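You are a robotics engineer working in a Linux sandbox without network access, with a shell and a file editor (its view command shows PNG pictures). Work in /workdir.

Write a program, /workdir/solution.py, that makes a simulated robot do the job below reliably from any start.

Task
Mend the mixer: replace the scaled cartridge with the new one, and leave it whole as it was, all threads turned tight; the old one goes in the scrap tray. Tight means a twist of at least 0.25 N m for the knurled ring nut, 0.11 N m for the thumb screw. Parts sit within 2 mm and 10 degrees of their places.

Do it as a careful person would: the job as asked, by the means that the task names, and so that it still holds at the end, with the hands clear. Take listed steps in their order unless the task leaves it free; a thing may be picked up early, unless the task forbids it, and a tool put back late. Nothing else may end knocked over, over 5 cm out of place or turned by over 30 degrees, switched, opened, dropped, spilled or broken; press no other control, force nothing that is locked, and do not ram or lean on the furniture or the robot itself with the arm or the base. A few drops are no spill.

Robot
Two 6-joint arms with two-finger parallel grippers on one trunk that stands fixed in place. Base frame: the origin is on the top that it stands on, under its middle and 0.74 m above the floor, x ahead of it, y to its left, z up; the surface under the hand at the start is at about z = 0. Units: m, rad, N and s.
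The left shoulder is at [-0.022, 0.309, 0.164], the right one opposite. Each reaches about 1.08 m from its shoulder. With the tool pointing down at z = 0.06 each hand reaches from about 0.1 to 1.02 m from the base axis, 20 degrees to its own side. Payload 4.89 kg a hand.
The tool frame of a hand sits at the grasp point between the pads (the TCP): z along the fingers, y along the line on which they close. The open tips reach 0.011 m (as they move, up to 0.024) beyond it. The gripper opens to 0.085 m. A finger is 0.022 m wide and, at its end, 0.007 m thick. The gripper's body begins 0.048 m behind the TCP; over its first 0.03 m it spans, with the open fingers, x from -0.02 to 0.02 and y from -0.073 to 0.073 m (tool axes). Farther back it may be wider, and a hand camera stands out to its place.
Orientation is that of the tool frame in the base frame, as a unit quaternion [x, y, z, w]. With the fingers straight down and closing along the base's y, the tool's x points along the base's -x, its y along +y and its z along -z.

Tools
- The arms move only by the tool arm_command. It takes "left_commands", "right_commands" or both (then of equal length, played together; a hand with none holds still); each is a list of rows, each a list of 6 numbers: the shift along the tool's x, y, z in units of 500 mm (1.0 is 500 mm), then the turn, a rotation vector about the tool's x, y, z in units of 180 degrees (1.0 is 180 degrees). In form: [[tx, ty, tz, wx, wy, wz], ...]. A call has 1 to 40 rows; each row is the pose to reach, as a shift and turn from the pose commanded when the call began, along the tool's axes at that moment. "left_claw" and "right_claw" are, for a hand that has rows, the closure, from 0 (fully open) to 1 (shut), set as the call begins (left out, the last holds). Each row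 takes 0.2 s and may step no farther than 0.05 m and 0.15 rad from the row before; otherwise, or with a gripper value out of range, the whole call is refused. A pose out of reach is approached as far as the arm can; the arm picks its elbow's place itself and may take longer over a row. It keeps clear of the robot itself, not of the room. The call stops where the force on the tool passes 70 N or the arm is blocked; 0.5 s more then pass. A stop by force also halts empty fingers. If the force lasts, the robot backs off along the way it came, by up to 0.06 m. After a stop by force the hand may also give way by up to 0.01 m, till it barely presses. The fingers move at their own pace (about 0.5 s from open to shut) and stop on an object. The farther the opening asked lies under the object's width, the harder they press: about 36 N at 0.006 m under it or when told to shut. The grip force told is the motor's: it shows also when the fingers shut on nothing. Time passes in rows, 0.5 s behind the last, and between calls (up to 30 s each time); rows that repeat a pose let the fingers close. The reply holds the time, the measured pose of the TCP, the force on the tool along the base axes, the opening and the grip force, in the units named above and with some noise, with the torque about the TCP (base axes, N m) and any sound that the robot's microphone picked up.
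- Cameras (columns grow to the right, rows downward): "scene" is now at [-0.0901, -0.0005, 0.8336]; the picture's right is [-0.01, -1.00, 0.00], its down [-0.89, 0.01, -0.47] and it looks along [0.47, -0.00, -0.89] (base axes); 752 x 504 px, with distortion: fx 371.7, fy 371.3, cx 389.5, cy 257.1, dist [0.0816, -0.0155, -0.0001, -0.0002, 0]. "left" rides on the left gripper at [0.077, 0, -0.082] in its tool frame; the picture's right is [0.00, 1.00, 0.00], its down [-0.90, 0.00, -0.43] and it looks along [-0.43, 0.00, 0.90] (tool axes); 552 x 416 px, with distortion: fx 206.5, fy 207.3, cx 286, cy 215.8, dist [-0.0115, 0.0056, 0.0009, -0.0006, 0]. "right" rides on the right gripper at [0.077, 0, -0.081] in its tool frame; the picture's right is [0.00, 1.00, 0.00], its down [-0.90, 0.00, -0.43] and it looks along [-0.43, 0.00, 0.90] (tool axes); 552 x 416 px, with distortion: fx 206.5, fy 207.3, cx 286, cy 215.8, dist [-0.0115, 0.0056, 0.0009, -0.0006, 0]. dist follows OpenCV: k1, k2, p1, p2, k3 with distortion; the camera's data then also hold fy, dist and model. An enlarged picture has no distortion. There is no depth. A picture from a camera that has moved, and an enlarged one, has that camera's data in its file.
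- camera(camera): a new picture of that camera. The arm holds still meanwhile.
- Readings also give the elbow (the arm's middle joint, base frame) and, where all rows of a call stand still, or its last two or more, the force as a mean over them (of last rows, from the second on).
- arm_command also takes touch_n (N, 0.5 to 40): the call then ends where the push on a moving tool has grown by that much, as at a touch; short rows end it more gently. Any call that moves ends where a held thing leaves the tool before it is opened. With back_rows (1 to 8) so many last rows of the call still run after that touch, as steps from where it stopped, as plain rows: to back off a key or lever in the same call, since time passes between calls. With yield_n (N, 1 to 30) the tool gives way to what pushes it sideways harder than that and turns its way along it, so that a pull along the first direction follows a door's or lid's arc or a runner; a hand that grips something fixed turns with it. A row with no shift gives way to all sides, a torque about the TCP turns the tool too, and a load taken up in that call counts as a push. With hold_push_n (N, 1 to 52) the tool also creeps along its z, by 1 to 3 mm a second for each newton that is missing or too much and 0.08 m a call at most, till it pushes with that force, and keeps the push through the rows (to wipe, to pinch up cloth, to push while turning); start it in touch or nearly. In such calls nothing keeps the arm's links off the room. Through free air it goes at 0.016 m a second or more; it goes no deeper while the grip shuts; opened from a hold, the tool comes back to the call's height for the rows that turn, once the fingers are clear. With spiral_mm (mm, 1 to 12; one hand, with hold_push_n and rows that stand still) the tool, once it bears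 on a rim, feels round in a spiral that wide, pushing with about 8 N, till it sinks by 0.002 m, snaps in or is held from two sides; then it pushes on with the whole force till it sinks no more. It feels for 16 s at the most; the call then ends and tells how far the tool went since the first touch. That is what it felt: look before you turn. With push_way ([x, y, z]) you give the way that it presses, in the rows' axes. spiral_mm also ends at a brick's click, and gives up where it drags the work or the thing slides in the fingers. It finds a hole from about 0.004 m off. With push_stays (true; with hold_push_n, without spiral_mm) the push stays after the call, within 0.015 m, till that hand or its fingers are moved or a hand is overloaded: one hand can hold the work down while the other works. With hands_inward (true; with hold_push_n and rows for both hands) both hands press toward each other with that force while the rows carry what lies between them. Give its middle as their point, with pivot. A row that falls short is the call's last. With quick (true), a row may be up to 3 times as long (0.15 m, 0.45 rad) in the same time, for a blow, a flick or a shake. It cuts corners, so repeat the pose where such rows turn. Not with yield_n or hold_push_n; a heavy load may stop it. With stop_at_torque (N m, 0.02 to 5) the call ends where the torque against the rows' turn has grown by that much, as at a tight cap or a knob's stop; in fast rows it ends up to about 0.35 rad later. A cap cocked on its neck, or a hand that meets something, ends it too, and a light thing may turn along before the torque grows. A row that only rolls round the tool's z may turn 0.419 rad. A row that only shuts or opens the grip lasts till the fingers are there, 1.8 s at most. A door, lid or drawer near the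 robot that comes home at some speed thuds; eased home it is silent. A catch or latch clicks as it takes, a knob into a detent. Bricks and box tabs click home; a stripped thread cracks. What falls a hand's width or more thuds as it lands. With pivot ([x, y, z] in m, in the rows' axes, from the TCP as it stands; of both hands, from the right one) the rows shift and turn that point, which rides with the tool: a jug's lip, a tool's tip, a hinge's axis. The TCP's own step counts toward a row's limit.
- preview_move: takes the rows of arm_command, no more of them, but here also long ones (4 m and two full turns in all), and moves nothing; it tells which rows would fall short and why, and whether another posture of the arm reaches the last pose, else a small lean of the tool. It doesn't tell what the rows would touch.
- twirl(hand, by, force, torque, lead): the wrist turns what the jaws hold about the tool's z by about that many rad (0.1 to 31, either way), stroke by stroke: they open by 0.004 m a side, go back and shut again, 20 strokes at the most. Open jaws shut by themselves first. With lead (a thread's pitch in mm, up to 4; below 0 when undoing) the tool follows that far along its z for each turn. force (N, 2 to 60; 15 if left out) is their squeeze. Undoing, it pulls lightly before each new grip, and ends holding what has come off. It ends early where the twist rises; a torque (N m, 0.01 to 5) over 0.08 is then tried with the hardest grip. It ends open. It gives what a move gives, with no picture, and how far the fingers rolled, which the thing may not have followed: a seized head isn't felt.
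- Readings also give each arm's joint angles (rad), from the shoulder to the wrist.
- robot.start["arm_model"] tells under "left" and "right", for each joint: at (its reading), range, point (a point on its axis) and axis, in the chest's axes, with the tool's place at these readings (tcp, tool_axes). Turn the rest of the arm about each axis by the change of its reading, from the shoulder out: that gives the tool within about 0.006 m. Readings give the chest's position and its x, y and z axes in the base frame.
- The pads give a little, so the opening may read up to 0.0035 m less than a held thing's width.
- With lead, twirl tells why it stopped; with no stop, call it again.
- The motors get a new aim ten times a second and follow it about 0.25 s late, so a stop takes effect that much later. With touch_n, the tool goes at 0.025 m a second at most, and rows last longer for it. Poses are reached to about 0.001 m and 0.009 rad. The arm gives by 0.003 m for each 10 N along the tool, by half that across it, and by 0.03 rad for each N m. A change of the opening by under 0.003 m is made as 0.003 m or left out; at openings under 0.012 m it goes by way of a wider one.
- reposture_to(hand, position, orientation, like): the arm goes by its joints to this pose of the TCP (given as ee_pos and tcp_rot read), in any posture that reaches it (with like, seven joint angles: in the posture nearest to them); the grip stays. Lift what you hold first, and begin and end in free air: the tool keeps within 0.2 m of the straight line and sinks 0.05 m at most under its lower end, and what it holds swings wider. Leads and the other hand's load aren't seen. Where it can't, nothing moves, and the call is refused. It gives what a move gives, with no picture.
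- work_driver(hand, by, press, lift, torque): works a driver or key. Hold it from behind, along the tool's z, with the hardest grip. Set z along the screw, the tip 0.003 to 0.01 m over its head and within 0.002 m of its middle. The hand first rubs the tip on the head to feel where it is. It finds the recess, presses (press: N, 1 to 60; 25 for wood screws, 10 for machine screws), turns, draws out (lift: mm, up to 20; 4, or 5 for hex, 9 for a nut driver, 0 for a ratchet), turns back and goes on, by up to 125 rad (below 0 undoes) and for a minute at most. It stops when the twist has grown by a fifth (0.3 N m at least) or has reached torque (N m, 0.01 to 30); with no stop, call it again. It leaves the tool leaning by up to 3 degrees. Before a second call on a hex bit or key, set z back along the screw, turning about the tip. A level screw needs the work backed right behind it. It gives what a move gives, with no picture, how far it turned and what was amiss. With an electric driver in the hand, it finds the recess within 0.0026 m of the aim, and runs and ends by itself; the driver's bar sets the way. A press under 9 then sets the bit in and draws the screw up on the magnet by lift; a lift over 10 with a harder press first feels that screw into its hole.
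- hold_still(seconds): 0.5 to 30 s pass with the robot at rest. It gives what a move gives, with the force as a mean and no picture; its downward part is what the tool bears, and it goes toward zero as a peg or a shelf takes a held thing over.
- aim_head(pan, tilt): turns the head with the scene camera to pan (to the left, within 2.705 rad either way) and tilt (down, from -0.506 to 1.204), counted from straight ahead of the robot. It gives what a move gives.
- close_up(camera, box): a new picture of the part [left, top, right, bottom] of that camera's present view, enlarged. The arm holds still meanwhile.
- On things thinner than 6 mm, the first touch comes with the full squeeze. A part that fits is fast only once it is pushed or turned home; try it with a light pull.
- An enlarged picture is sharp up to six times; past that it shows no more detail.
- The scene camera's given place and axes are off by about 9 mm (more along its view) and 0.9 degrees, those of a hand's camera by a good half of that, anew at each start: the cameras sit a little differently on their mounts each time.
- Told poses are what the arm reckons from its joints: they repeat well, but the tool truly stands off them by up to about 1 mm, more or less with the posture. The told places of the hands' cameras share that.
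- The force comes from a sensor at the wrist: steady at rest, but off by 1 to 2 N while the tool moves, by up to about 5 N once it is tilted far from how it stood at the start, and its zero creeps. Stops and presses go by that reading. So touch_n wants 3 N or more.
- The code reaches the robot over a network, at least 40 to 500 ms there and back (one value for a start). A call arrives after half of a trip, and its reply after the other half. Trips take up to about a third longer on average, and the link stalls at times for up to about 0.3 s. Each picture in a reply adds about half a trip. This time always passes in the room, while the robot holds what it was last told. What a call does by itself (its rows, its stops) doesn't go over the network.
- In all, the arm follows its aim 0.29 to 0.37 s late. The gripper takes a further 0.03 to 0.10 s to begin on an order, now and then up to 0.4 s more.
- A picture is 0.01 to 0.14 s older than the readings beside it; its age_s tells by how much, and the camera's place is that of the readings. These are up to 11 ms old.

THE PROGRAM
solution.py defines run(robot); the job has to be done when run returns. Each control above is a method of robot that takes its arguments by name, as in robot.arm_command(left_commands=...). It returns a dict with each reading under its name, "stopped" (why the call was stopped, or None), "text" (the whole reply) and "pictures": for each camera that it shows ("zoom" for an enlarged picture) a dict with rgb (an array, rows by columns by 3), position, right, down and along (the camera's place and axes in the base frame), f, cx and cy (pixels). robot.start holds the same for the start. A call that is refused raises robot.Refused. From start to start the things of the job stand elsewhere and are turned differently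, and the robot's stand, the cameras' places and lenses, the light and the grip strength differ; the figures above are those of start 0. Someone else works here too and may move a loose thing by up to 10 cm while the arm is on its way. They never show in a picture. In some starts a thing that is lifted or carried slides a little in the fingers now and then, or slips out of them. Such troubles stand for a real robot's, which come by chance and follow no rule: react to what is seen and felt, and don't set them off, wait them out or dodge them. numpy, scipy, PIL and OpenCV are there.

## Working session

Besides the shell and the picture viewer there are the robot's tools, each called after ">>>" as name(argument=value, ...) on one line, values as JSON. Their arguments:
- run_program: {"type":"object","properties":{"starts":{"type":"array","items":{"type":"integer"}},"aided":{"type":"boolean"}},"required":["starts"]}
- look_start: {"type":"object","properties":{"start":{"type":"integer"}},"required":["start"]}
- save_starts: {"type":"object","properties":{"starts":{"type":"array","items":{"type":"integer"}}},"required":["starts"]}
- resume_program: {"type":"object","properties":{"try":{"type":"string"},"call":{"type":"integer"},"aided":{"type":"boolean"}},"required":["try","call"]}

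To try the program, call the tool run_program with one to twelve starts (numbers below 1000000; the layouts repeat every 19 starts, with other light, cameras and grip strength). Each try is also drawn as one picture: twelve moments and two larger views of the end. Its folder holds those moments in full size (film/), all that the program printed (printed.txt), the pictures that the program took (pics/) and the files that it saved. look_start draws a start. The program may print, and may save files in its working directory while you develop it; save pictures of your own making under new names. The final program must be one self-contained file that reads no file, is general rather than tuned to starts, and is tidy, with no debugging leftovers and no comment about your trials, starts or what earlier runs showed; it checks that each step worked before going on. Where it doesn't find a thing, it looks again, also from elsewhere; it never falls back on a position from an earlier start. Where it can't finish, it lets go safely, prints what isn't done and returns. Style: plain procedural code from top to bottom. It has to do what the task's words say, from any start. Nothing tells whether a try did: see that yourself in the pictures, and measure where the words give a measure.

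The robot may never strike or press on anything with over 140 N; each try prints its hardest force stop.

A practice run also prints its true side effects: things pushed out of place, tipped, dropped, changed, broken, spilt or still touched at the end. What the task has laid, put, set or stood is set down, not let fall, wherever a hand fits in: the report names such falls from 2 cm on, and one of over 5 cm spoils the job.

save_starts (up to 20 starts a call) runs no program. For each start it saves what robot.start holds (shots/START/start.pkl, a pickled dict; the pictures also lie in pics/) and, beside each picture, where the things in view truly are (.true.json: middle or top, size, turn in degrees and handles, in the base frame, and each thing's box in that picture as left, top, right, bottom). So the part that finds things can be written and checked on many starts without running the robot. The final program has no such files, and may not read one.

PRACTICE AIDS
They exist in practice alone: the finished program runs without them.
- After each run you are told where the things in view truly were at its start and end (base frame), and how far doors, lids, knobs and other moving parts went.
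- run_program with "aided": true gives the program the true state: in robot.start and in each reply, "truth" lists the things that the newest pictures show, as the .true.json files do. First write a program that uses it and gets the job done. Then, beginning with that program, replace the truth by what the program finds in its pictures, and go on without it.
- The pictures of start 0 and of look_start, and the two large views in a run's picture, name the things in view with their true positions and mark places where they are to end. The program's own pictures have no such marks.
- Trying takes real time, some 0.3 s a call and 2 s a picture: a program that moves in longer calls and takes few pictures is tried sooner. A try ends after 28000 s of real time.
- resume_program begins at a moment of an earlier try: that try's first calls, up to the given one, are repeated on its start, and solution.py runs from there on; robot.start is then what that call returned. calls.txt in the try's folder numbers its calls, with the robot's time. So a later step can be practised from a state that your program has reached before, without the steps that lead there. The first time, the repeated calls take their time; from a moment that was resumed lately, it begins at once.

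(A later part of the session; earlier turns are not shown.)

```bash
cd /workdir && cat src/c_motion.py
```

```text
# ---------------------------------------------------------------- the arms
# A stand is a tool pose about an arm's base, with the jaws level: heading, reach, height, yaw and lean.

SIDE = {'left': 1.0, 'right': -1.0}
OFFSET = 0.1345  # how far the tool passes beside the arm's first axis
PARKED = {'left': (-1.57, 0.15, 0.6, -1.57, 0), 'right': (1.57, 0.15, 0.6, 1.57, 0)}
POST = (-0.08, 0.0)  # the post that carries the head
HIGHER, TURNED = np.eye(5)[2:4]
STILL = [0.0] * 6
STROKE = 5.6


def call(control, **arguments):
    reply = getattr(state['robot'], control)(**arguments)
    if 'left_ee_pos' in reply:
        state['reading'] = reply
    return reply


def read(hand, what):
    return np.array(state['reading'][f'{hand}_{what}'], float)


def tool(hand):
    T = frame(*read(hand, 'ee_pos'))
    T[:3, :3] = Rotation.from_quat(read(hand, 'tcp_rot')).as_matrix()
    return T


def stand_at(hand, place, yaw=None, lean=0.0):
    away = np.asarray(place[:2]) - state['bases'][hand]
    radius = max(np.linalg.norm(away), OFFSET)
    heading = math.atan2(away[1], away[0]) + SIDE[hand] * math.asin(OFFSET / radius)
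    return np.array([heading, math.sqrt(radius ** 2 - OFFSET ** 2), place[2], heading if yaw is None else near(yaw, heading), lean])


def stand_of(hand, T):
    return stand_at(hand, T[:3, 3], yaw_of(T), lean_of(T))


def stand_now(hand):
    stand, joints = stand_of(hand, tool(hand)), read(hand, 'joint angles')
    stand[3] = near(stand[3], SIDE[hand] * (joints[6] - joints[0]))
    return stand


def stand_frame(hand, stand):
    heading, reach, z, yaw, lean = stand
    return frame(*state['bases'][hand], z, heading) @ frame(reach, -SIDE[hand] * OFFSET, 0, yaw - heading, lean) @ FLIP


def arm_balls(hand, T, opening):
    """Balls that cover the fingers (the first eight), the gripper, its camera, the wrist and the forearm's end, with the tool at T."""
    half = opening / 2
    fingers = [(0, side * y, z, radius) for side in (-1, 1)
               for y, z, radius in ((half + 0.003, 0.012, 0.012), (half + 0.006, -0.008, 0.013), (half + 0.014, -0.032, 0.018), (0.05, -0.064, 0.024))]
    gripper = np.array(fingers + [(0, 0, -0.09, 0.04), (0, 0, -0.14, 0.045), (0, 0, -0.2, 0.045), (0.077, 0, -0.09, 0.035), (0, 0, -0.242, 0.05)])
    wrist = np.array([(0, 0, 0, 0.05), (0, 0.07, 0, 0.05), (0, 0.14, 0, 0.05), (-0.1, 0.13, 0.03, 0.05), (-0.2, 0.13, 0.06, 0.055)])
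    centre = carry(T, gripper[-1, :3])
    plane = frame(yaw=stand_at(hand, centre)[0])
    back = np.cross(plane[:3, 1], T[:3, 2])
    joint = frame(*(centre + 0.1 * back / np.linalg.norm(back))) @ plane
    return np.r_[np.c_[carry(T, gripper[:, :3]), gripper[:, 3]], np.c_[carry(joint, wrist[:, :3] * (1, SIDE[hand], 1)), wrist[:, 3]]]


def arm_room(hand, T, opening, without=(), floor=0.0):
    """The least gap round the arm with the tool at T, or none where the wrist's turn is used up or more than the fingers is at the table."""
    balls, stand = arm_balls(hand, T, opening), stand_of(hand, T)
    if abs(stand[3] - stand[0]) > 2.85 or (balls[8:, 2] - balls[8:, 3]).min() < floor + 0.005:
        return 0.0
    return room(balls, [hand + ' base', *without], floor)


def order(hand, rows, opening=None, **options):
    """One arm command. Raises a Setback where the arm runs into something or loses what it holds."""
    options[hand + '_commands'] = [[float(value) for value in row] for row in rows]
    if opening is not None:
        options[hand + '_claw'] = 1 - opening / 0.085
    stopped = call('arm_command', **options)['stopped'] or ''
    if state['held'] and state['held']['hand'] == hand and not holds(hand, state['held']['name']):
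        name, state['held'] = state['held']['name'], None
        state['lost'][THINGS[name].get('part', name)] = read(hand, 'ee_pos')
        raise Setback(f'the {name} slipped out of the fingers')
    if stopped and 'asked' not in stopped and 'left the tool' not in stopped and 'spiral_mm' not in options:
        raise Setback(stopped)
    return bool(stopped)


def holds(hand, name):
    return -0.004 < read(hand, 'width') - THINGS[name]['width'] < 0.003


def jaws(hand, opening):
    order(hand, [STILL] * 2, opening)


def rows_to(hand, frames):
    """The rows that lead through these frames, with turns that run on past half a circle."""
    rows, last = [], np.array([0, 0, 0, 1.0])
    for T in np.linalg.inv(tool(hand)) @ np.array(frames):
        turn = Rotation.from_matrix(T[:3, :3]).as_quat()
        last = turn if turn @ last > 0 else -turn
        sine = np.linalg.norm(last[:3]) + 1e-12
        rows.append(np.r_[T[:3, 3] / 0.5, last[:3] / sine * 2 * math.atan2(sine, last[3]) / math.pi])
    return np.array(rows)


def play(hand, frames, opening=None, **options):
    """Leads the tool through these frames. Tells whether a touch ended it."""
    while frames:
        rows = rows_to(hand, frames[:40])
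        count = 1 + np.argmax(np.r_[np.linalg.norm(rows[:-1, 3:], axis=1) > 0.94, True])
        if order(hand, rows[:count], opening, **options):
            return True
        frames = frames[count:]
    return False


def straight(start, end, step):
    shift, turn = end[:3, 3] - start[:3, 3], Rotation.from_matrix(end[:3, :3] @ start[:3, :3].T).as_rotvec()
    count = max(1, math.ceil(np.linalg.norm(shift) / step), math.ceil(np.linalg.norm(turn) / 0.12))
    frames = [frame(*(start[:3, 3] + shift * k / count)) for k in range(1, count + 1)]
    for k, T in enumerate(frames, 1):
        T[:3, :3] = Rotation.from_rotvec(turn * k / count).as_matrix() @ start[:3, :3]
    return frames


def stands_between(hand, start, end, direct):
    """Stands, a row apart, that lead round the arm's base and round the head's post, with the tool upright on the way."""
    shares, upright = np.linspace(0, 1, 25)[:, None], np.array([1, 1, 1, 1, direct])
    for bulge in np.arange(0, 1, 0.1):
        swing = SIDE[hand] * bulge * np.sin(math.pi * shares) * (1, 0, 0, 1, 0)
        stands = np.vstack([start, (start + shares * (end - start) + swing) * upright, end])
        places = np.array([stand_frame(hand, stand)[:2, 3] for stand in stands])
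        gaps = np.linalg.norm(places - POST, axis=1)
        if gaps.min() > min(0.2, gaps[0], gaps[-1]) - 0.01:
            break
    steps = np.maximum(np.linalg.norm(np.diff(places, axis=0), axis=1) / 0.034, abs(np.diff(stands[:, 3:], axis=0)).sum(1) / 0.135)
    rows = np.cumsum(np.r_[0, steps + 1e-6])
    return np.stack([np.interp(np.linspace(0, rows[-1], 1 + math.ceil(rows[-1])), rows, values) for values in stands.T], 1)


def route(hand, end, opening):
    """The frames that lead to a stand, up over whatever is on the way and down again."""
    start, held = stand_now(hand), state['held']
    load = held if held and held['hand'] == hand else None
    ends = np.array([read(hand, 'ee_pos')[:2], stand_frame(hand, end)[:2, 3]])
    direct = max(abs(start[4]), abs(end[4])) < 0.15 or abs(end - start)[[0, 1, 3, 4]].max() < 0.25
    short = direct and math.dist(*ends) < 0.03
    stands, needed = stands_between(hand, start, end, direct), []
    for stand in stands:
        T = stand_frame(hand, stand * (1 - HIGHER))
        balls = np.vstack([arm_balls(hand, T, max(read(hand, 'width'), opening or 0))] + ([hull(load['name'], T @ load['grasp'])] if load else []))
        z = min(start[2], end[2]) if short else 0.11 - (balls[:, 2] - balls[:, 3]).min()
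        margin = 0.004 if short else min(0.02 + 0.3 * np.linalg.norm(ends - T[:2, 3], axis=1).min(), 0.045)
        while z < 0.61 and room(balls + (0, 0, z, 0), [hand + ' base']) < margin:
            z += 0.006
        shoulder = carry(frame(*state['bases'][hand], 0, stand[0]), [(0, -SIDE[hand] * OFFSET, 0.164)])
        if z > 0.61 or room(np.c_[shoulder, [0.085]], [hand + ' base']) < 0:
            raise Setback(f'something stands in the way of the {hand} arm')
        needed.append(z)
    needed = np.r_[start[2], np.maximum(needed[:-1], needed[1:]), end[2]]
    needed = np.maximum(needed[:-1], needed[1:])
    heights = np.minimum(np.maximum.accumulate(needed), np.maximum.accumulate(needed[::-1])[::-1])
    stands[:, 2] = (heights - 0.024 * np.abs(np.arange(len(stands))[:, None] - np.arange(len(stands)))).max(1)
    frames = [stand_frame(hand, stand) for stand in stands]
    return straight(tool(hand), frames[0], 0.04) + frames[1:] + straight(frames[-1], stand_frame(hand, end), 0.04)


def parked(hand):
    return np.abs(stand_now(hand) - PARKED[hand]).max() < 0.05


def make_way(hand):
    other = 'left' if hand == 'right' else 'right'
    if not parked(other):
        travel(other, PARKED[other])


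def travel(hand, end, opening=None):
    """Goes to a stand, once the other arm is out of the way."""
    if end is not PARKED[hand]:
        make_way(hand)
    frames = route(hand, np.array(end, float), opening)
    goal = frames[-1]
    play(hand, frames + [goal] * 2, opening)
    if np.linalg.norm(read(hand, 'ee_pos') - goal[:3, 3]) > 0.003:
        play(hand, straight(tool(hand), goal, 0.02) + [goal] * 2)
    if np.linalg.norm(read(hand, 'ee_pos') - goal[:3, 3]) > 0.005:
        raise Setback(f'the {hand} hand cannot reach where it should go')


def park():
    for hand in SIDE:
        if not parked(hand):
            travel(hand, PARKED[hand])


def in_reach(hand, end, opening):
    """Tells whether the hand can go to a stand from a little over it."""
    make_way(hand)
    try:
        rows = rows_to(hand, route(hand, end + 0.045 * HIGHER, opening) + [stand_frame(hand, end)])
    except Setback:
        return False
    return 'every row is in reach' in call('preview_move', **{hand + '_commands': rows[::-1 - len(rows) // 40][::-1].tolist()})['text']


def lower(hand, goal, gentle=0.0, beyond=0.0):
    """Feels its way down to the frame goal, slowly over the last part. Returns how far over it the tool ended."""
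    start = tool(hand)
    height = start[2, 3] - goal[2, 3]
    top, slow, end = frame(z=max(height - 0.004, gentle)) @ goal, frame(z=gentle) @ goal, frame(z=-beyond) @ goal
    frames = straight(start, top, 0.004) + straight(top, slow, 0.005) + straight(slow, end, 0.0015)
    play(hand, frames, touch_n=4)
    return read(hand, 'ee_pos')[2] - goal[2, 3]


def rows_for(rise, roll, count):
    return [[0, 0, -rise * k / count / 0.5, 0, 0, roll * k / count / math.pi] for k in range(1, count + 1)]


def lift(hand, height, opening=None):
    order(hand, rows_to(hand, straight(tool(hand), frame(z=height) @ tool(hand), 0.0125)), opening)


def bring_to_centre(hand):
    """Shuts the jaws on a part of the mixer, and lets the hand follow its pull until it bears no more sideways."""
    before = tool(hand)
    jaws(hand, 0)
    pull = (np.linalg.inv(before) @ tool(hand))[1, 3]
    if abs(pull) > 0.0006:
        order(hand, [[0, pull / 0.5, 0, 0, 0, 0]] * 2)
```

```bash
cd /workdir && cat src/d_finding.py
```

```text
# ---------------------------------------------------------------- finding things

def begin(robot):
    state.update(robot=robot, reading=robot.start, held=None, lost={}, bases={}, cameras={}, fixes={}, table={}, aligned=set())
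    where.clear()
    for hand in SIDE:
        state['bases'][hand] = np.array(robot.start['arm_model'][hand]['point'][0][:2])
        state['fixes'][hand] = np.zeros(6)
        pic = robot.start['pictures'][hand]
        state['cameras'][hand] = pic, np.linalg.inv(tool(hand)) @ camera_frame(pic)


def from_hand(hand, pic):
    """A picture with its camera placed by the hand's reading and by how the camera was found to sit."""
    T = tool(hand) @ state['cameras'][hand][1]
    return corrected(dict(pic, right=T[:3, 0], down=T[:3, 1], along=T[:3, 2], position=T[:3, 3]), state['fixes'][hand])


def picture(camera):
    pic = call('camera', camera=camera)['pictures'][camera]
    pic = from_hand(camera, pic) if camera in SIDE else corrected(pic, state['fixes'][camera])
    if camera not in state['table']:
        pixels = project(pic, np.insert(grid((0.25, 0), 0.25, 0.02), 2, 0, 1))
        state['table'][camera] = np.median(pick_pixels(pic['rgb'], pixels[inside(pic, pixels)]), 0) + 4
    return dict(pic, table=state['table'][camera])


def close_up(hand, point, half):
    """An enlarged picture of what lies within half of a point."""
    pic = from_hand(hand, state['cameras'][hand][0])
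    size = np.array(pic['rgb'].shape[1::-1])
    span = size * np.clip(half / pixel_size(pic, point) / size[1], 0.09, 0.5)
    middle = np.clip(project(pic, point), span, size - span)
    box = [int(value) for value in np.r_[middle - span, middle + span]]
    return dict(from_hand(hand, call('close_up', camera=hand, box=box)['pictures']['zoom']), table=state['table'][hand])


def mixer_shape(whole):
    """The outline and the blocks of the mixer, in its own frame: whole, or without its lever."""
    top = [THINGS[name] for name in ('lever', 'thumb screw') if whole]
    edges = [THINGS['mixer']['edges']] + [moved(frame(z=thing['seat']), thing['edges']) for thing in top]
    return np.vstack(edges), THINGS['mixer']['blocks'] + [box + thing['seat'] * UP for thing in top for box in thing['blocks'][::2]]


def reconcile(pics, T, edges, blocks):
    """The camera's fix and the mixer's frame that make pictures from all round agree, and the share of the outline found."""
    places = np.array([search(pic, edges, 0, grid(T[:2, 3], 0.027, 0.003), 0.003, [yaw_of(T)])[1][:3, 3] for pic in pics])
    T = frame(*places.mean(0), yaw_of(T))
    shift = np.mean([(T[:3, 3] - place) @ camera_frame(pic)[:3, :3] for pic, place in zip(pics, places)], 0)
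    shown = [edges[unhidden(pic, moved(T, edges), T, blocks)] for pic in pics]
    fits = [fit(lambda q: [(corrected(pic, q[:6]), moved(frame(q[6], q[7], 0, q[8]), part)) for pic, part in zip(pics, shown)],
                [*(shift + depth * UP), 0, 0, 0, *T[:2, 3], yaw_of(T)], [0.004, 0.004, 0.01, 0.01, 0.01, 0.005, 0.01, 0.01, 0.05], (reach, 0.003, 0.002, 0.001, 0.001))
            for depth in (-0.016, 0, 0.016) for reach in (0.004, 0.008)]
    q, share = max(fits, key=lambda entry: entry[1])
    return q[:6], frame(q[6], q[7], 0, q[8]), share


def align_camera(hand):
    """Looks at the mixer from four sides, which tells both how the hand's camera sits and where the mixer stands."""
    edges, blocks = mixer_shape(on_mixer('lever'))
    T, pics = where['mixer'], []
    travel(hand, stand_at(hand, T[:3, 3] + 0.34 * UP) + 2.4 * TURNED, 0.085)
    score, T = search(picture(hand), edges, 0, grid(T[:2, 3], 0.06, 0.006), 0.006, yaw_of(T) + np.radians([-8, 0, 8]))
    if score < 0.2:
        raise Setback('the mixer is not where it seemed to be')
    for turn in (2.4, 0.8, -0.8, -2.4):
        travel(hand, stand_at(hand, T[:3, 3] + 0.275 * UP) + turn * TURNED)
        pics.append(close_up(hand, T[:3, 3] + 0.16 * UP, 0.085))
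    fix, T, share = reconcile(pics, T, edges, blocks)
    state['fixes'][hand] = state['fixes'][hand] + fix
    if share < 0.5:
        raise Setback('the pictures of the mixer do not agree')
    state['aligned'].add(hand)
    return T


def table_places(step=0.006):
    return np.stack(np.meshgrid(np.arange(-0.08, 0.8, step), np.arange(-0.64, 0.65, step)), -1).reshape(-1, 2)


def match(pic, name, level, places, step):
    """The best match (score, frame) of a thing that has its middle over one of these places."""
    edges, turns = THINGS[name]['edges'], THINGS[name]['turns']
    shift = frame(*-edges[:, :2].mean(0))
    score, T = search(pic, moved(shift, edges), level, places, step, np.arange(turns) * 2 * math.pi / turns)
    return score, T @ shift


def spot(pic, names, places, marked=True, least=0.25):
    """Looks for a thing in any of these lies, at those of the places that are marked in the picture, and notes where it is."""
    thing, matches = THINGS[names[0]], []
    marked = (marked & ~coloured(pic, 'table')).astype(np.uint8)
    if 'colour' in thing:
        marked &= coloured(pic, thing['colour'])
    width = 3 + 2 * int(0.014 / np.median(pixel_size(pic, np.insert(places, 2, 0, 1))))
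    pic, marked = dict(pic, marked=cv2.dilate(marked, np.ones((7, 7))) > 0), cv2.dilate(marked, np.ones((width, width))) > 0
    for name in names:
        middles = np.insert(places, 2, 0.5 * THINGS[name]['edges'][:, 2].max(), 1)
        pixels = project(pic, middles)
        middles = middles[inside(pic, pixels) & pick_pixels(marked, pixels)]
        for other in where.keys() - set(names):
            middles = middles[unhidden(pic, middles, where[other], THINGS[other]['blocks'])]
        if len(middles):
            matches.append((*match(pic, name, 0, middles[:, :2], 0.006), name))
    score, T, name = max(matches, key=lambda entry: entry[0], default=(0, None, None))
    if score > least:
        where[name] = T
    return score > least


def turned_to_arrow(pic, T):
    """Of the four ways that a cartridge's square stem allows, the one in which its red arrow points along x."""
    arrow = np.array([(x, y * (0.0125 - x), 0.062) for x in np.linspace(0.0062, 0.0105, 5) for y in np.linspace(-0.55, 0.55, 5)])
    red, ways, scores = coloured(pic, 'red'), [T @ frame(yaw=k * math.pi / 2) for k in range(4)], []
    for way in ways:
        points = carry(way, arrow)
        points = points[unhidden(pic, points + 0.003 * UP, way, [column(0.007, 0.066, 0.087)])]
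        scores.append(2 * pick_pixels(red, project(pic, points)).sum() - len(points))
    return ways[int(np.argmax(scores))]


def measure(hand, part, wary=False):
    """Measures where and how a part lies near where it is thought to be, warily apart from other things. Tells whether it is there."""
    thought = lie_of(part)
    middle, fits = middle_of(thought), []
    pic, level = close_up(hand, middle, 0.085 if part == 'lever' else 0.07), ground(middle)
    if wary:
        pic['marked'] = unexplained(pic, [thought], 0.002)
    leeway = [0.003, 0.003, 0.004, 0.3, 0.1, 0.1] if level else [0.003, 0.003, 0.0003, 0.3, 0.001, 0.001]
    for name in lies(part):
        edges = THINGS[name]['edges']
        T = match(pic, name, level, grid(middle, 0.027, 0.003), 0.003)[1]
        if name.endswith('cartridge'):
            T = search(pic, edges, level, grid(T[:2, 3], 0.003, 0.003), 0.003, np.radians(np.arange(0, 90, 6)))[1]
        T = T @ frame(*fit(lambda q: [(pic, moved(T @ frame(*q), edges))], [0] * 6, leeway, (0.002, 0.001, 0.001, 0.0007, 0.0005))[0])
        fits.append((likeness(pic, edges, T) + 0.02 * (name == thought) + 0.03 * name.endswith('upside down'), name, T))
    score, name, T = max(fits, key=lambda entry: entry[0])
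    del where[thought]
    if score > 0.35:
        where[name] = turned_to_arrow(pic, T) if name.endswith('cartridge') else T
    else:
        state['lost'][part] = middle
    return score > 0.35


def measure_on_mixer(hand, name):
    """The frame of the topmost part on the mixer, and its likeness there."""
    edges, T = THINGS[name]['edges'], seat(name)
    pic = close_up(hand, carry(T, edges[:, :3].mean(0)), 0.06 if name == 'lever' else 0.045)
    rise = sweep(pic, edges, [frame(z=T[2, 3] + z, yaw=yaw_of(T)) for z in np.arange(-0.002, 0.012, 0.001)], T[None, :2, 3], 0.0015)[0][1][2, 3] - T[2, 3]
    T = T @ frame(*fit(lambda q: [(pic, moved(T @ frame(*q), edges))], [0, 0, rise, 0, 0, 0], [0.0004, 0.0004, 0.003, 0.05, 0.01, 0.01], (0.002, 0.001, 0.0007))[0])
    return turned_to_arrow(pic, T) if 'cartridge' in name else T, likeness(pic, edges, T)


def measure_in_hand():
    """Measures how the held part lies in the jaws: it may have slid along the pads or turned between them."""
    held = state['held']
    edges = THINGS[held['name']]['edges']
    pic = close_up(held['hand'], carry(tool(held['hand']) @ held['grasp'], edges[:, :3].mean(0)), 0.06 if 'lever' in held['name'] else 0.05)
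    T, pads = tool(held['hand']), frame(z=PADS)

    def lying(q):
        return T @ pads @ frame(*q[:3], 0, q[3]) @ np.linalg.inv(pads) @ held['grasp'] @ frame(yaw=q[4])

    trials = [(x, 0, z, pitch, 0) for x in np.arange(-0.012, 0.013, 0.0015) for z in np.arange(-0.006, 0.01, 0.003) for pitch in np.arange(-0.3, 0.31, 0.1)]
    poses = [lying(trial) for trial in trials]
    best = sweep(pic, edges[::2], poses, np.zeros((1, 2)), 0.002)[0][1]
    guess = trials[int(np.argmin([abs(pose - best).sum() for pose in poses]))]
    turn = 0.1 if held['name'].endswith('cartridge') else 1e-4
    firm, loose = [0.001, 0.0003, 0.0002, 0.002, turn], [0.003, 0.0003, 0.003, 0.1, turn]
    fits = [fit(lambda q: [(pic, moved(lying(q), edges))], start, leeway, (0.002, 0.0015, 0.001, 0.0007)) for start, leeway in (([0] * 5, firm), ([0] * 5, loose), (guess, loose))]
    q, share = fits[int(np.argmax([fits[0][1] + 0.1, fits[1][1], fits[2][1]]))]
    if share > 0.3:
        held['grasp'] = np.linalg.inv(T) @ lying(q)


def hands():
    """The hands in the order in which they are tried, each with its camera aligned."""
    for hand in SIDE:
        if hand not in state['aligned']:
            align_camera(hand)
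        yield hand


def hover(hand, place, heights, side=0.0):
    """Takes the open hand over a place, with its camera as far as may be on the side away from the mixer. Tells whether it could."""
    away = place[:2] - where['mixer'][:2, 3]
    for height in heights:
        for turn in (0, 0.5, -0.5, 1, -1, 1.5, -1.5):
            stand = stand_at(hand, (*place[:2], height), math.atan2(-away[1], -away[0]) + side + turn)
            if stand[1] > 0.2 and arm_room(hand, stand_frame(hand, stand), 0.085) > 0.02 and in_reach(hand, stand, 0.085):
                travel(hand, stand, 0.085)
                return True
    return False


def views(last):
    """Pictures in which to look for a thing, each with the pixels where it may be: the head's, then the hand's from several places."""
    park()
    pic = state['overview'] = picture('scene')
    yield pic, abs(tones(pic, 1.0) - tones(state['first view'], 1.0)).max(2) > 0.15
    round_mixer = where['mixer'][:3, 3] + circle(0.15, 0, count=4)[:, :3]
    for place in [last, *round_mixer, *np.array([(0.2, -0.3), (0.4, -0.2), (0.45, 0.2), (0.3, 0.55)])]:
        if hover('left', place, (0.3, 0.36)):
            pic = picture('left')
            yield pic, (np.arange(len(pic['rgb'])) < 0.57 * len(pic['rgb']))[:, None]


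def seek(part):
    """Looks for a loose thing from afar, and then from close by at whatever may be it. Tells whether it was found."""
    places = table_places()
    for pic, marked in views(state['lost'].get(part, where['mixer'][:3, 3])):
        marked = marked & unexplained(pic, [], 0.008)
        for _ in range(3):
            if not spot(pic, lies(part), places, marked, 0.15):
                break
            middle = middle_of(lie_of(part))
            if part == 'scrap tray' or next((measure(hand, part, True) for hand in hands() if hover(hand, middle, (0.16, 0.2, 0.24, 0.28))), False):
                return True
            where.pop(lie_of(part), None)
            places = places[np.linalg.norm(places - middle[:2], axis=1) > 0.02]
    return False


def far_edge(pic):
    """How far ahead the table ends."""
    ahead = np.arange(0.3, 1.2, 0.01)
    points = np.stack(np.meshgrid(ahead, np.arange(-0.6, 0.6, 0.02), 0, indexing='ij'), -1)
    return ahead[pick_pixels(coloured(pic, 'table'), project(pic, points)).mean((1, 2)) > 0.2].max(initial=0)


def survey():
    where.clear()
    state['fixes']['scene'] = np.zeros(6)
    park()
    call('aim_head', pan=0.0, tilt=1.15)
    pic = picture('scene')
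    places = table_places(0.012)
    ahead = places[(places[:, 0] > 0.08) & (abs(places[:, 1]) < 0.5)]
    score, rough = search(pic, mixer_shape(True)[0], 0, ahead, 0.012, np.arange(24) * math.pi / 12)
    card_score, card = search(pic, THINGS['leaflet']['edges'], 0, table_places(0.02), 0.02, np.radians(np.arange(-48, 49, 8)))
    if min(score, card_score) < 0.2:
        raise Setback('the mixer and its leaflet are not to be seen')
    where.update({'leaflet': card, 'wall': frame(max(far_edge(pic) - 0.01, card[0, 3] + 0.1))})
    loose = ['scrap tray', 'new cartridge']
    for name in loose:
        spot(pic, [name], table_places())
    where['mixer'] = rough
    where.update({name: seat(name) for name in ('thumb screw', 'lever', 'shroud', 'ring nut', 'old cartridge')})
    mixer = align_camera('left')
    shift = (mixer - rough)[:3, 3]
    for name in where:
        where[name] = mixer @ frame(z=THINGS[name].get('seat', 0)) if name == 'mixer' or on_mixer(name) else frame(*shift) @ where[name]
    where.update({'trunk': frame(), **{hand + ' base': frame(*state['bases'][hand]) for hand in SIDE}})
    state['fixes']['scene'] = np.r_[shift @ camera_frame(pic)[:3, :3], 0, 0, 0]
    state['first view'] = state['overview'] = corrected(pic, state['fixes']['scene'])
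    for name in loose:
        if name not in where and not seek(name):
            raise Setback(f'the {name} is nowhere to be seen')


def follow(pic, name, doubt):
    """Notes where a thing is now, if a picture shows it farther from its place than the camera may be wrong."""
    last = where[name]
    if not spot(pic, [name], grid(last[:2, 3], 0.132, 0.006)) or np.linalg.norm((where[name] - last)[:2, 3]) < doubt:
        where[name] = last


def look_round():
    """Looks with the head whether someone has moved the tray or the new cartridge."""
    pic = picture('scene')
    for name in ('scrap tray', 'new cartridge'):
        if name in where and not on_mixer(name):
            follow(pic, name, 0.015)
```

```bash
cd /workdir && cat src/e_job.py
```

```text
# ---------------------------------------------------------------- taking and setting down

LEAN = -0.52  # of a hand that is to tip a part by a quarter turn, or to keep clear of something


def grasp_frame(name, T, turn, lean):
    """The tool frame that grasps a part at T, with the fingertips just off the ground."""
    thing = THINGS[name]
    tips = 0.011 - 0.013 * (thing['width'] / 0.085) ** 2
    height = max(thing['grasp'] - PADS, tips * math.cos(lean) + 0.011 * abs(math.sin(lean)) + 0.0015)
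    return frame(*T[:3, 3], yaw_of(T)) @ frame(0, 0, height, turn, lean) @ frame(z=PADS) @ FLIP


def serves(hand, name, turn, lean):
    """Tells whether a grasp lets a part be tipped into its next lie or, if it has none, be put where it belongs."""
    if 'next' in THINGS[name]:
        return lean < LEAN / 2 and (THINGS[name]['turns'] == 1 or math.cos(turn) > 0)
    seated = stand_at(hand, where['mixer'][:3, 3], yaw_of(where['mixer']) + turn)
    return lean > LEAN / 2 and (name not in ('lever', 'new cartridge') or abs(seated[3] - seated[0]) < 2.8)


def grasp_stand(hand, name, T, any_grasp=True):
    """The best stand in which the hand grasps a part at T, or None: one that serves, with most room round the arm."""
    thing, now, options = THINGS[name], stand_now(hand), []
    for turn in now[3] - yaw_of(T) + np.arange(24) * math.pi / 12 if thing['turns'] == 1 else (0, math.pi):
        for lean in (0, LEAN):
            good, goal = serves(hand, name, turn, lean), grasp_frame(name, T, turn, lean)
            if good or any_grasp:
                gap = min(arm_room(hand, frame(z=z) @ goal, thing['opening'], [name], T[2, 3] + 0.008) for z in (0, 0.045))
                stand = stand_of(hand, goal)
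                if gap > 0.006:
                    options.append((good, min(gap, 0.04) - 0.003 * abs(stand[3] - stand[0] - now[3] + now[0]), tuple(stand)))
    return next((np.array(stand) for *_, stand in sorted(options, reverse=True) if in_reach(hand, np.array(stand), thing['opening'])), None)


def grasp(hand, name, goal):
    """Lowers the open hand round a part and shuts it."""
    height = lower(hand, goal)
    if height < 0.005:
        if height > 0.001:
            lift(hand, 0.002)
        if on_mixer(name):
            bring_to_centre(hand)
        else:
            jaws(hand, 0)
        if holds(hand, name):
            return
        jaws(hand, THINGS[name]['opening'])
    state['missed'] = THINGS[name].get('part', name)
    state['lost'][state['missed']] = where.pop(name)[:3, 3]
    lift(hand, 0.04)
    raise Setback(f'the fingers did not get the {name}')


def note_held(hand, name):
    """Notes how a part lies in the hand that has grasped it, and what it is to become when it is put down."""
    thing, T = THINGS[name], where.pop(name)
    if thing['turns'] == 1 and 'next' in thing:
        T = T @ frame(yaw=yaw_of(tool(hand)) - yaw_of(T))
    relative = np.linalg.inv(tool(hand)) @ T
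    relative[1, 3] = 0
    good = serves(hand, name, yaw_of(np.linalg.inv(relative)), lean_of(tool(hand)))
    held = state['held'] = {'hand': hand, 'name': name, 'grasp': relative, 'serves': good, 'becomes': name, 'tip': np.eye(4)}
    if good and 'next' in thing:
        held.update(becomes=thing['next'], tip=THINGS[thing['next']].get('rest', np.eye(4)) @ np.linalg.inv(thing['rest']))


def take_from_table(hand, part):
    """Picks a part off the table. Tells whether this hand could get at it."""
    measured = False
    for _ in range(8):
        if not lie_of(part) and not seek(part):
            raise Setback(f'the {part} is nowhere to be seen')
        name = lie_of(part)
        stand = grasp_stand(hand, name, where[name])
        if stand is None:
            return False
        goal = stand_frame(hand, stand)
        if measured and math.dist(goal[:2, 3], read(hand, 'ee_pos')[:2]) < 0.005 and abs(stand - stand_now(hand))[3:].max() < 0.1:
            grasp(hand, name, goal)
            note_held(hand, name)
            lift(hand, 0.025)
            return True
        travel(hand, stand + 0.045 * HIGHER, THINGS[name]['opening'])
        measured = name not in lies(part) or measure(hand, part)
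    raise Setback(f'the {part} could not be measured')


def holding(goal):
    """The tool frame that puts the held part at the frame goal."""
    return goal @ state['held']['tip'] @ np.linalg.inv(state['held']['grasp'])


def goal_at(hand, place, twist):
    """The frame at a place where the held part comes to be with the wrist turned so far from its middle."""
    return frame(*place, stand_at(hand, place)[3] + twist - yaw_of(holding(np.eye(4))))


def can_put(hand, goal, gap):
    T, opening = holding(goal), THINGS[state['held']['name']]['opening']
    return arm_room(hand, T, opening) > gap and in_reach(hand, stand_of(hand, T), None)


def over(hand, goal, height):
    """Carries the held part over the frame goal, and returns the tool frame that would put it there."""
    travel(hand, stand_of(hand, holding(goal)) + height * HIGHER)
    measure_in_hand()
    return holding(goal)


def release(hand, T):
    held, state['held'] = state['held'], None
    where[held['becomes']] = T
    jaws(hand, THINGS[held['name']]['opening'])


def set_down(hand, goal):
    name = state['held']['name']
    if lower(hand, over(hand, goal, 0.045), 0.005, 0.006) > 0.008:
        lift(hand, 0.04)
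        raise Setback(f'something is in the way of the {name}')
    release(hand, goal)
    lift(hand, 0.045)


def free_place(hand):
    """A frame on the bare table, near the mixer, where the held part can be set down and taken up again."""
    name, pic, places = state['held']['becomes'], state['overview'], table_places(0.02)
    bare = cv2.erode(coloured(pic, 'table').astype(np.uint8), np.ones((3, 3))) > 0
    for place in places[np.argsort(np.linalg.norm(places - where['mixer'][:2, 3], axis=1))]:
        if not 0.3 < np.linalg.norm(place - state['bases'][hand]) < 0.7 or room(np.array([(*place, 0, 0.02)])) < 0.06:
            continue
        for twist in (0, -math.pi / 2, math.pi / 2):
            T = goal_at(hand, (*place, 0), twist)
            feet = hull(name, T) * (1, 1, 0, 0)
            pixels = project(pic, (feet[:, None, :3] + circle(0.04, 0, count=8)[:, :3]).reshape(-1, 3))
            if room(feet) > 0.06 and (inside(pic, pixels) & pick_pixels(bare, pixels)).mean() > 0.98:
                if can_put(hand, T, 0.035) and grasp_stand(hand, name, T, False) is not None:
                    return T
    raise Setback(f'there is no free place for the {name}')


def pick_up(part):
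    """Takes a part from the table. One that lies askew or in a tight place is tipped or moved until it can be grasped as it should."""
    for _ in range(8):
        if not state['held'] and not any(take_from_table(hand, part) for hand in hands()):
            raise Setback(f'neither hand can get at the {part}')
        held = state['held']
        if held['serves'] and ('next' not in THINGS[held['name']] or held['becomes'] == 'thumb screw'):
            return
        set_down(held['hand'], free_place(held['hand']))
    raise Setback(f'the {part} does not come to stand upright')


# ---------------------------------------------------------------- work on the mixer

def wrist_turn():
    """How far the left wrist is turned from its middle."""
    now = stand_now('left')
    return now[3] - now[0]


def stand_over(name, turn, rise=0.0):
    """The stand in which the left hand grasps a part on the mixer, with the wrist turned so far from its middle."""
    return stand_at('left', seat(name)[:3, 3] + (THINGS[name]['grasp'] + rise) * UP) + turn * TURNED


def rise_of(name):
    """How far over its seat a part on the mixer is."""
    return where[name][2, 3] - THINGS[name]['seat']


def look_at_mixer(name, height, least=0.35):
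    """Looks at the topmost part from over it, and notes where it is. Tells whether it is there."""
    stand = stand_over(name, np.clip(wrist_turn(), -2.8, 2.8))
    travel('left', (*stand[:2], max(stand[2] + 0.03, height), *stand[3:]), THINGS[name]['opening'])
    T, score = measure_on_mixer('left', name)
    if score > least:
        where[name] = T
    return score > least


def locate(part):
    """Finds a part again that was lost: first on the mixer, if it was last there and the fingers have not missed it there, then on the table."""
    if not state['held'] and not lie_of(part):
        axis = where['mixer'][:3, 3]
        likely = math.dist(state['lost'].get(part, axis)[:2], axis[:2]) < 0.06 and part != state.pop('missed', None)
        if not (likely and look_at_mixer(part, 0.275) or seek(part) or look_at_mixer(part, 0.26)):
            raise Setback(f'the {part} is nowhere to be seen')


def feel_axis():
    """Grips the thumb screw two ways, which draws the hand onto the mixer's axis."""
    ways, levels = [], []
    for turn in (-STROKE / 2 + math.pi / 2, -STROKE / 2):
        stand = stand_over('thumb screw', turn)
        if ways:
            order('left', rows_for(0, math.pi / 2, 4))
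        else:
            travel('left', stand + 0.03 * HIGHER, THINGS['thumb screw']['opening'])
        grasp('left', 'thumb screw', stand_frame('left', stand))
        ways.append(tool('left')[:2, 1])
        levels.append(ways[-1] @ read('left', 'ee_pos')[:2])
        jaws('left', THINGS['thumb screw']['opening'])
    shift = frame(*(np.linalg.solve(ways, levels) - where['mixer'][:2, 3]))
    if np.linalg.norm(shift[:3, 3]) > 0.004:
        raise Setback('the thumb screw is not where it was seen')
    where.update({name: shift @ T for name, T in where.items() if name == 'mixer' or on_mixer(name)})


def regrip(name, roll):
    jaws('left', THINGS[name]['opening'])
    order('left', rows_for(0, roll, 1 + int(abs(roll) / 0.41)))


def unscrew(name):
    """Turns a part until a light pull shows it free, and ends holding it."""
    thing, risen = THINGS[name], np.clip(rise_of(name), 0, THINGS[name]['thread'])
    stand = stand_over(name, -STROKE / 2, risen)
    if np.abs(stand - stand_now('left')).max() > 0.03:
        travel('left', stand + 0.035 * HIGHER, thing['opening'])
    grasp('left', name, stand_frame('left', stand))
    for _ in range(12):
        rise = min(thing['pitch'] * STROKE / (2 * math.pi), thing['thread'] - risen)
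        risen += rise
        order('left', rows_for(rise, -STROKE, 14) + rows_for(rise, -STROKE, 1) * 2)
        before = read('left', 'force')[2]
        if risen > 0.7 * thing['thread']:
            order('left', rows_for(0.003, 0, 2) + rows_for(0.003, 0, 1) * 2)
            if before - read('left', 'force')[2] < 3.5 and holds('left', name):
                return
            order('left', rows_for(-0.003, 0, 1))
        regrip(name, STROKE)
        jaws('left', 0)
    raise Setback(f'the {name} does not come off')


def loosen_screw():
    locate('thumb screw')
    feel_axis()
    unscrew('thumb screw')
    order('left', rows_for(-0.005, 0, 4), touch_n=3)
    jaws('left', THINGS['thumb screw']['opening'])
    lift('left', 0.02)


def take_from_mixer(name):
    thing = THINGS[name]
    if 'pitch' in thing:
        unscrew(name)
        where[name] = frame(z=thing['thread'] + 0.003) @ seat(name)
    else:
        turn = np.clip(wrist_turn(), -2.0, 2.0)
        if name == 'lever':
            turn = near(yaw_of(seat(name)) - stand_over(name, 0)[0], 0, math.pi)
        stand = stand_over(name, turn, rise_of(name))
        travel('left', stand + 0.04 * HIGHER, thing['opening'])
        grasp('left', name, stand_frame('left', stand))
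    note_held('left', name)
    if name == 'lever':
        where.pop('thumb screw', None)
    if order('left', rows_for(0.012, 0, 4), touch_n=40):
        release('left', seat(name))
        raise Setback(f'the {name} is stuck')
    lift('left', 0.2 - thing['seat'] if 'cartridge' not in name else 0.05)


def take(part):
    """Gets a part into a hand, and tells which."""
    locate(part)
    if on_mixer(part):
        take_from_mixer(part)
    else:
        pick_up(part)
    return state['held']['hand']


def take_off(part):
    locate(part)
    if on_mixer(part):
        take_from_mixer(part)
    if state['held']:
        look_round()
        set_down('left', free_place('left'))


def tray_place(hand):
    """A frame in the tray, as near to its middle as may be, where the held part can be set down."""
    for x, y in sorted(((x, y) for x in np.linspace(-0.045, 0.045, 7) for y in (-0.025, 0, 0.025)), key=lambda place: math.hypot(*place)):
        place = carry(where['scrap tray'], (x, y, 0.004))
        for twist in sorted(np.linspace(-2.7, 2.7, 19), key=abs):
            T = goal_at(hand, place, twist)
            if math.dist(place[:2], state['bases'][hand]) > 0.23 and room(hull(state['held']['name'], T)) > 0.008 and can_put(hand, T, 0.012):
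                return T
    raise Setback('the scrap tray is out of reach')


def scrap(part):
    """Sets a part down in the tray. One that has fallen into it is set down anew, if the hand can get at it."""
    locate(part)
    name = lie_of(part)
    if not name or not in_tray(middle_of(name)) or grasp_stand('left', name, where[name]) is not None:
        hand = take(part)
        look_round()
        travel(hand, stand_of(hand, holding(tray_place(hand))) + 0.08 * HIGHER)
        follow(picture(hand), 'scrap tray', 0)
        set_down(hand, tray_place(hand))
        if not measure(hand, part) or not in_tray(middle_of(lie_of(part))):
            raise Setback(f'the {part} is not seen in the tray')


def push(hand, force, rows=None, **options):
    """Presses straight down."""
    order(hand, rows or [STILL] * 6, hold_push_n=force, push_way=(-tool(hand)[2, :3]).tolist(), **options)


def slide_on(hand, name):
    """Lowers the held part onto its seat, or onto the mouth of its thread, and lets go of it there."""
    thing, keyed = THINGS[name], name in ('lever', 'new cartridge')
    goal = frame(z=thing.get('thread', 0)) @ seat(name)
    if not keyed:
        goals = [goal_at(hand, goal[:3, 3], twist) for twist in (STROKE / 2 if name == 'ring nut' else 0, -1.5, 1.5, -2.5, 2.5)]
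        goal = next((T for T in goals if in_reach(hand, stand_of(hand, holding(T)), None)), goals[0])
    T = over(hand, goal, max(0.207 - goal[2, 3], 0.03) if 'cartridge' not in name else thing['entry'] + 0.02)

    def height():
        return read(hand, 'ee_pos')[2] - T[2, 3]

    lower(hand, T, thing['entry'] - thing.get('thread', 0) + 0.004, 0.002)
    for remedy in ('spiral', 'wiggle', 'spiral', None):
        last = math.inf
        while last - height() > 0.002 and height() > 0.002:
            last = height()
            push(hand, 8)
        if height() < 0.003:
            push(hand, thing['push'])
            release(hand, goal)
            return lift(hand, 0.04)
        if remedy == 'spiral':
            push(hand, 8, [STILL] * 2, spiral_mm=4)
        elif remedy == 'wiggle' and keyed:
            push(hand, 6, [[0, 0, 0, 0, 0, 0.12 * math.sin(k * math.pi / 10) / math.pi] for k in range(1, 21)])
    lift(hand, thing['entry'] - height() + 0.015)
    raise Setback(f'the {name} does not go on')


def press_home(name):
    """Presses on a part with both fingertips, so that it snaps on."""
    stand = stand_over(name, np.clip(wrist_turn(), -2.8, 2.8), 0.018)
    travel('left', stand + 0.015 * HIGHER, 0.034)
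    lower('left', stand_frame('left', stand), 0.007, 0.003)
    push('left', 32)
    lift('left', 0.04)


def tighten(name, twist):
    """Turns a part on by a little, and tells whether it then bore this twist."""
    if wrist_turn() < -0.8:
        regrip(name, -2.0)
    stopped = call('twirl', hand='left', by=1.5, force=30, torque=twist, lead=THINGS[name]['pitch'] * 1000)['stopped']
    return 'rose to the torque' in (stopped or '')


def screw_down(name):
    """Runs a part down its thread, slowly toward the end, and turns it tight."""
    thing, lead, stalls = THINGS[name], THINGS[name]['pitch'] / (2 * math.pi), 0
    stand = stand_over(name, STROKE / 2, np.clip(rise_of(name), 0, thing['thread']))
    if np.abs(stand - stand_now('left')).max() > 0.03:
        travel('left', stand + 0.03 * HIGHER, thing['opening'])
    grasp('left', name, stand_frame('left', stand))
    for _ in range(12):
        left, sink = max(rise_of(name), 0), lead * STROKE
        stalled = order('left', rows_for(-min(sink, left), STROKE, 14 if left > 1.3 * sink else 28), stop_at_torque=thing['drag'])
        where[name] = frame(z=-min(lead * (STROKE / 2 - wrist_turn() + 1.5 * stalled), left)) @ where[name]
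        if stalled and tighten(name, thing['twists'][min(stalls, 2)]):
            return jaws('left', thing['opening'])
        stalls = stalls + 1 if stalled else 0
        regrip(name, wrist_turn() - STROKE / 2)
        jaws('left', 0)
    raise Setback(f'the {name} does not get tight')


def check_seated(name):
    del where[name]
    state['lost'].pop(name, None)
    if not look_at_mixer(name, 0.232, 0.2):
        raise Setback(f'the {name} is not seen on the mixer')
    turn = yaw_of(np.linalg.inv(seat(name)) @ where[name]) if name in ('lever', 'new cartridge') else 0
    if abs(rise_of(name)) > (0.0012 if name == 'shroud' else 0.002) or abs(turn) > 0.1:
        raise Setback(f'the {name} does not sit as it should')
    where[name] = seat(name)


def put_on(name):
    locate(name)
    if name != 'thumb screw' or not on_mixer(name):
        slide_on(take(name), name)
    if 'pitch' in THINGS[name]:
        screw_down(name)
    if name == 'shroud':
        press_home(name)
    check_seated(name)


# ---------------------------------------------------------------- the job

STEPS = [
    ('find the mixer, the scrap tray and the new cartridge', survey, ()),
    ('undo the thumb screw', loosen_screw, ()),
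    ('take off the lever', take_off, ('lever',)),
    ('take off the shroud', take_off, ('shroud',)),
    ('take off the ring nut', take_off, ('ring nut',)),
    ('put the old cartridge in the scrap tray', scrap, ('old cartridge',)),
    ('fit the new cartridge', put_on, ('new cartridge',)),
    ('fit the ring nut and turn it tight', put_on, ('ring nut',)),
    ('fit the shroud', put_on, ('shroud',)),
    ('fit the lever', put_on, ('lever',)),
    ('turn the thumb screw tight', put_on, ('thumb screw',))]


def get_clear():
    """Lifts the hands off whatever they have met."""
    for hand in SIDE:
        if read(hand, 'ee_pos')[2] < 0.26:
            if not state['held']:
                jaws(hand, min(read(hand, 'width') + 0.012, 0.085))
            lift(hand, 0.03)


def tidy_up():
    """Sets down what is still held, and parks the arms."""
    if state['held']:
        hand = state['held']['hand']
        set_down(hand, free_place(hand))
    park()


def attempt(words, step, arguments):
    """Does a step, and begins it anew after a setback. Tells whether it got done."""
    for tried in range(4):
        try:
            if tried:
                get_clear()
            step(*arguments)
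            return True
        except (Setback, state['robot'].Refused) as reason:
            print(f'While trying to {words}: {reason}.')
    return False


def run(robot):
    begin(robot)
    left = list(STEPS)
    while left and attempt(*left[0]):
        del left[0]
    attempt('get the hands clear', tidy_up, ())
    print('Not done: ' + '; '.join(words for words, *_ in left) + '.' if left else 'The mixer is mended.')
```

```bash
cd /workdir && cat dev/trace.py && cat dev/build.sh dev/x3.py dev/ed.py dev/tr.sh dev/m.sh && ls runs* | tail -20
```

```text
# ---- dev tracing
import pickle as _pk, time as _tm, functools as _ft
np.set_printoptions(precision=4, suppress=True, linewidth=200)
_LOG = []
def _say(*a):
    _LOG.append(' '.join(str(x) for x in a))
def _flush():
    open('trace.txt', 'w').write('\n'.join(_LOG) + '\n')
    _pk.dump(_DATA, open('data.pkl', 'wb'))
_DATA = []
_call = call
_N = [0]
_STD = ('time', 'left_', 'right_', 'chest', 'head pan')
def call(control, **a):
    r = _call(control, **a); _N[0] += 1
    hand = a.get('hand') or ('right' if 'right_commands' in a else 'left')
    opt = {k: (len(v) if k.endswith('commands') else round(v, 3) if isinstance(v, float) else v) for k, v in a.items()}
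    opt = ' '.join(f"{k.replace('left_', '').replace('right_', 'R').replace('commands', 'n')}={v}" for k, v in opt.items())
    if 'left_ee_pos' in r:
        T = tool(hand)
        ex = ' | '.join(l for l in r['text'].split('\n') if l and not l.startswith(_STD) and l != r['stopped'] and 'joints allow' not in l)
        _say(f"  #{_N[0]} t={r['time']} {control[:3]} {opt} p={np.round(T[:3,3]*1000,1)} y={math.degrees(yaw_of(T)):.1f}{f' l={math.degrees(lean_of(T)):.0f}' if abs(lean_of(T)) > .03 else ''} F={r[hand+'_force']} Tz={r[hand+'_wrist_torque'][2]} w={r[hand+'_width']} g={r[hand+'_grip_force']}", (r['stopped'] or '').replace('stopped in ','').replace(' (left hand)','').replace('the force on the tool changed by as much as was asked','TOUCH').split('; the commanded')[0][:150], ex[:250])
    elif control == 'preview_move':
        _say(f"  #{_N[0]} preview", r['text'][:150])
    else:
        tr = {t['name']: (t.get('centre') or t.get('top'), t['yaw'], t.get('tilt'), t.get('foot_top_z')) for t in r.get('truth', []) if t['name'] != 'leaflet'}
        _say(f"  #{_N[0]} {control} {a['camera']}", ' '.join(f"{k}:{np.round(np.array(v[0])*1000).astype(int)}y{v[1]:.0f}t{v[2] or 0:.0f}" for k, v in tr.items() if any(_SHORT.get(k, k) in s for s in _STACK_NAMES())))
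        _DATA.append(dict(n=_N[0], where={k: v.copy() for k, v in where.items()}, held=dict(state['held']) if state['held'] else None, fixes=dict(state['fixes']), tools={h: tool(h) for h in SIDE}, camera=a['camera'], truth=r.get('truth'), caller=_STACK[-1] if _STACK else None))
    return r
def _fmt(x):
    if isinstance(x, np.ndarray) and x.shape == (4, 4):
        return f"<{np.round(x[:3,3]*1000,1)} yaw {math.degrees(yaw_of(x)):.1f} tilt {math.degrees(math.acos(min(1,abs(x[2,2])))):.1f}>"
    if isinstance(x, tuple): return '(' + ', '.join(_fmt(v) for v in x) + ')'
    if isinstance(x, float): return f'{x:.4f}'
    if isinstance(x, dict): return '{..}'
    if isinstance(x, np.ndarray) and x.size > 12: return '[..]'
    return str(x)
_STACK = []
_SHORT = {'mixer lever': 'lever', 'chrome shroud': 'shroud', 'scaled cartridge': 'old cartridge', 'knurled ring nut': 'ring nut'}
def _STACK_NAMES(): return {x for s in _STACK for x in s} | ({state['held']['name']} if state['held'] else set())
def _wrap(name, args=True):
    f = globals()[name]
    @_ft.wraps(f)
    def g(*a, **k):
        if args: _say(name, *[_fmt(x) for x in a if isinstance(x, str)])
        _STACK.append((name,) + tuple(x for x in a if isinstance(x, str)) + tuple(x[0] for x in a if isinstance(x, list) and isinstance(x[0], str)))
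        try:
            r = f(*a, **k)
        except Setback as e:
            _say('  SETBACK in', name, e); raise
        finally:
            _STACK.pop()
        extra = ''
        if name in ('measure', 'spot'):
            _l = lie_of(a[1] if name == 'measure' else THINGS[a[1][0]].get('part', a[1][0]))
            if _l: extra = _l + ' ' + _fmt(where[_l])
        if name == 'measure_in_hand': extra = _fmt(state['held']['grasp']) + ' world ' + _fmt(tool(state['held']['hand']) @ state['held']['grasp'])
        if name == 'feel_axis': extra = _fmt(where['mixer'])
        if r is not None or extra: _say('   ->', name, _fmt(r), extra)
        return r
    globals()[name] = g
for _n in 'align_camera spot seek measure measure_on_mixer measure_in_hand take_from_table set_down free_place feel_axis unscrew take_from_mixer slide_on screw_down press_home check_seated hover'.split(): _wrap(_n)
for _n in 'fit search likeness'.split(): _wrap(_n, False)
def _keep(name):
    f = globals()[name]
    def g(*a):
        p = f(*a); _DATA[-1]['seen'] = {k: v for k, v in p.items() if k != 'rgb'}; return p
    globals()[name] = g
_keep('picture'); _keep('close_up')
_run = run
def run(robot):
    try:
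        _run(robot)
    finally:
        _flush()
        print('calls', _N[0], 'time', state['reading']['time'])
#!/bin/bash
cd /workdir; cat src/[a-e]_*.py > lib.py; cat lib.py "$@" > solution.py; python3 -m py_compile solution.py; wc -l lib.py

# ---- dev: let go of things at random, to practise the recovery
_order = order
_DROP = {'p': 0.22, 'parts': None, 'per_step': 1, 'step': None, 'n': 0}
def order(hand, rows, opening=None, **options):
    held = state['held']
    if 'rng' not in _DROP:
        _DROP['rng'] = np.random.default_rng(int(state['robot'].start['pictures']['scene']['rgb'].sum()) % 100000)
    rng = _DROP['rng']
    rows = np.array(rows, float)
    if held and not options and opening is None and np.linalg.norm(rows[-1, :3]) > 0.04 and _DROP['n'] < _DROP['per_step'] and (not _DROP['parts'] or any(p in held['name'] for p in _DROP['parts'])) and rng.random() < _DROP['p']:
        _DROP['n'] += 1
        k = int(rng.integers(1, len(rows)))
        frames = [tool(hand) @ np.r_[np.c_[Rotation.from_rotvec(r[3:] * math.pi).as_matrix(), r[:3] * 0.5], [[0, 0, 0, 1]]] for r in rows]
        _order(hand, rows[:k])
        _say('DROP', held['name'], _fmt(tool(hand) @ held['grasp']), _STACK)
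        print('DROP', held['name'], _fmt(tool(hand) @ held['grasp']))
        rest = rows_to(hand, frames[k:k + 3])
        return _order(hand, rest, min(THINGS[held['name']]['width'] + 0.008, 0.085))
    return _order(hand, rows, opening, **options)
_attempt = attempt
def attempt(*a):
    _DROP['n'] = 0
    _say('STEP', a[0])
    return _attempt(*a)
A='/workdir/src/a_vision.py';B='/workdir/src/b_things.py';C='/workdir/src/c_motion.py';D='/workdir/src/d_finding.py';J='/workdir/src/e_job.py';TR='/workdir/dev/trace.py'
def sub(f,a,b,n=1):
    s=open(f).read(); assert a in s,(f,a); open(f,'w').write(s.replace(a,b,n))
def func(f,name,text):
    """replace a whole top-level function"""
    import re
    s=open(f).read(); m=re.search(r'^def '+name+r'\(.*?(?=^\S|\Z)',s.replace('def '+name+'(','def '+name+'(',1),re.S|re.M)
    i=s.index('\ndef '+name+'(')+1; m=re.search(r'\n\n\n\S|\Z',s[i:]); j=i+m.start()
    open(f,'w').write(s[:i]+text.strip('\n')+(s[j:] if s[j:] else '\n'))
#!/bin/bash
# tr.sh run from-pattern [lines]
awk -v p="$2" 'f||$0~p{f=1;print}' /workdir/runs/$1/trace.txt | grep -v 'preview every' | sed 's/ g=[0-9.]*//; s/ arm / /; s/  */ /g; s/, /,/g; s/claw=/c/; s/hold_push_n/push/; s/touch_n=4 //' | cut -c1-${4:-170} | head -n ${3:-200}
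#!/bin/bash
# compact view of the finding
awk -v p="$2" 'f||$0~p{f=1;print}' /workdir/runs/$1/trace.txt | grep -E "^STEP|DROP|SETBACK|close_up|camera|likeness|-> measure|^set_down|-> spot|-> free_place|-> take_from|heard|left the tool" | sed 's/  */ /g' | awk '/likeness/{printf " L%s", $3; next} /close_up|camera/{printf "\n%s", $0; next} /-> (measure|spot)/{printf " %s", $0; next} {printf "\n%s", $0}' | sed 's/close_up left//; s/-> measure_in_hand None/IH/; s/-> measure//' | cut -c1-${4:-220} | head -n ${3:-200}
034_start115
034_start116
034_start117
034_start118
034_start119
034_start120
034_start121
034_start122
035_start123
035_start124
035_start125
035_start126
035_start127
035_start128
035_start129
035_start130
035_start131
035_start132
035_start133
035_start134
```

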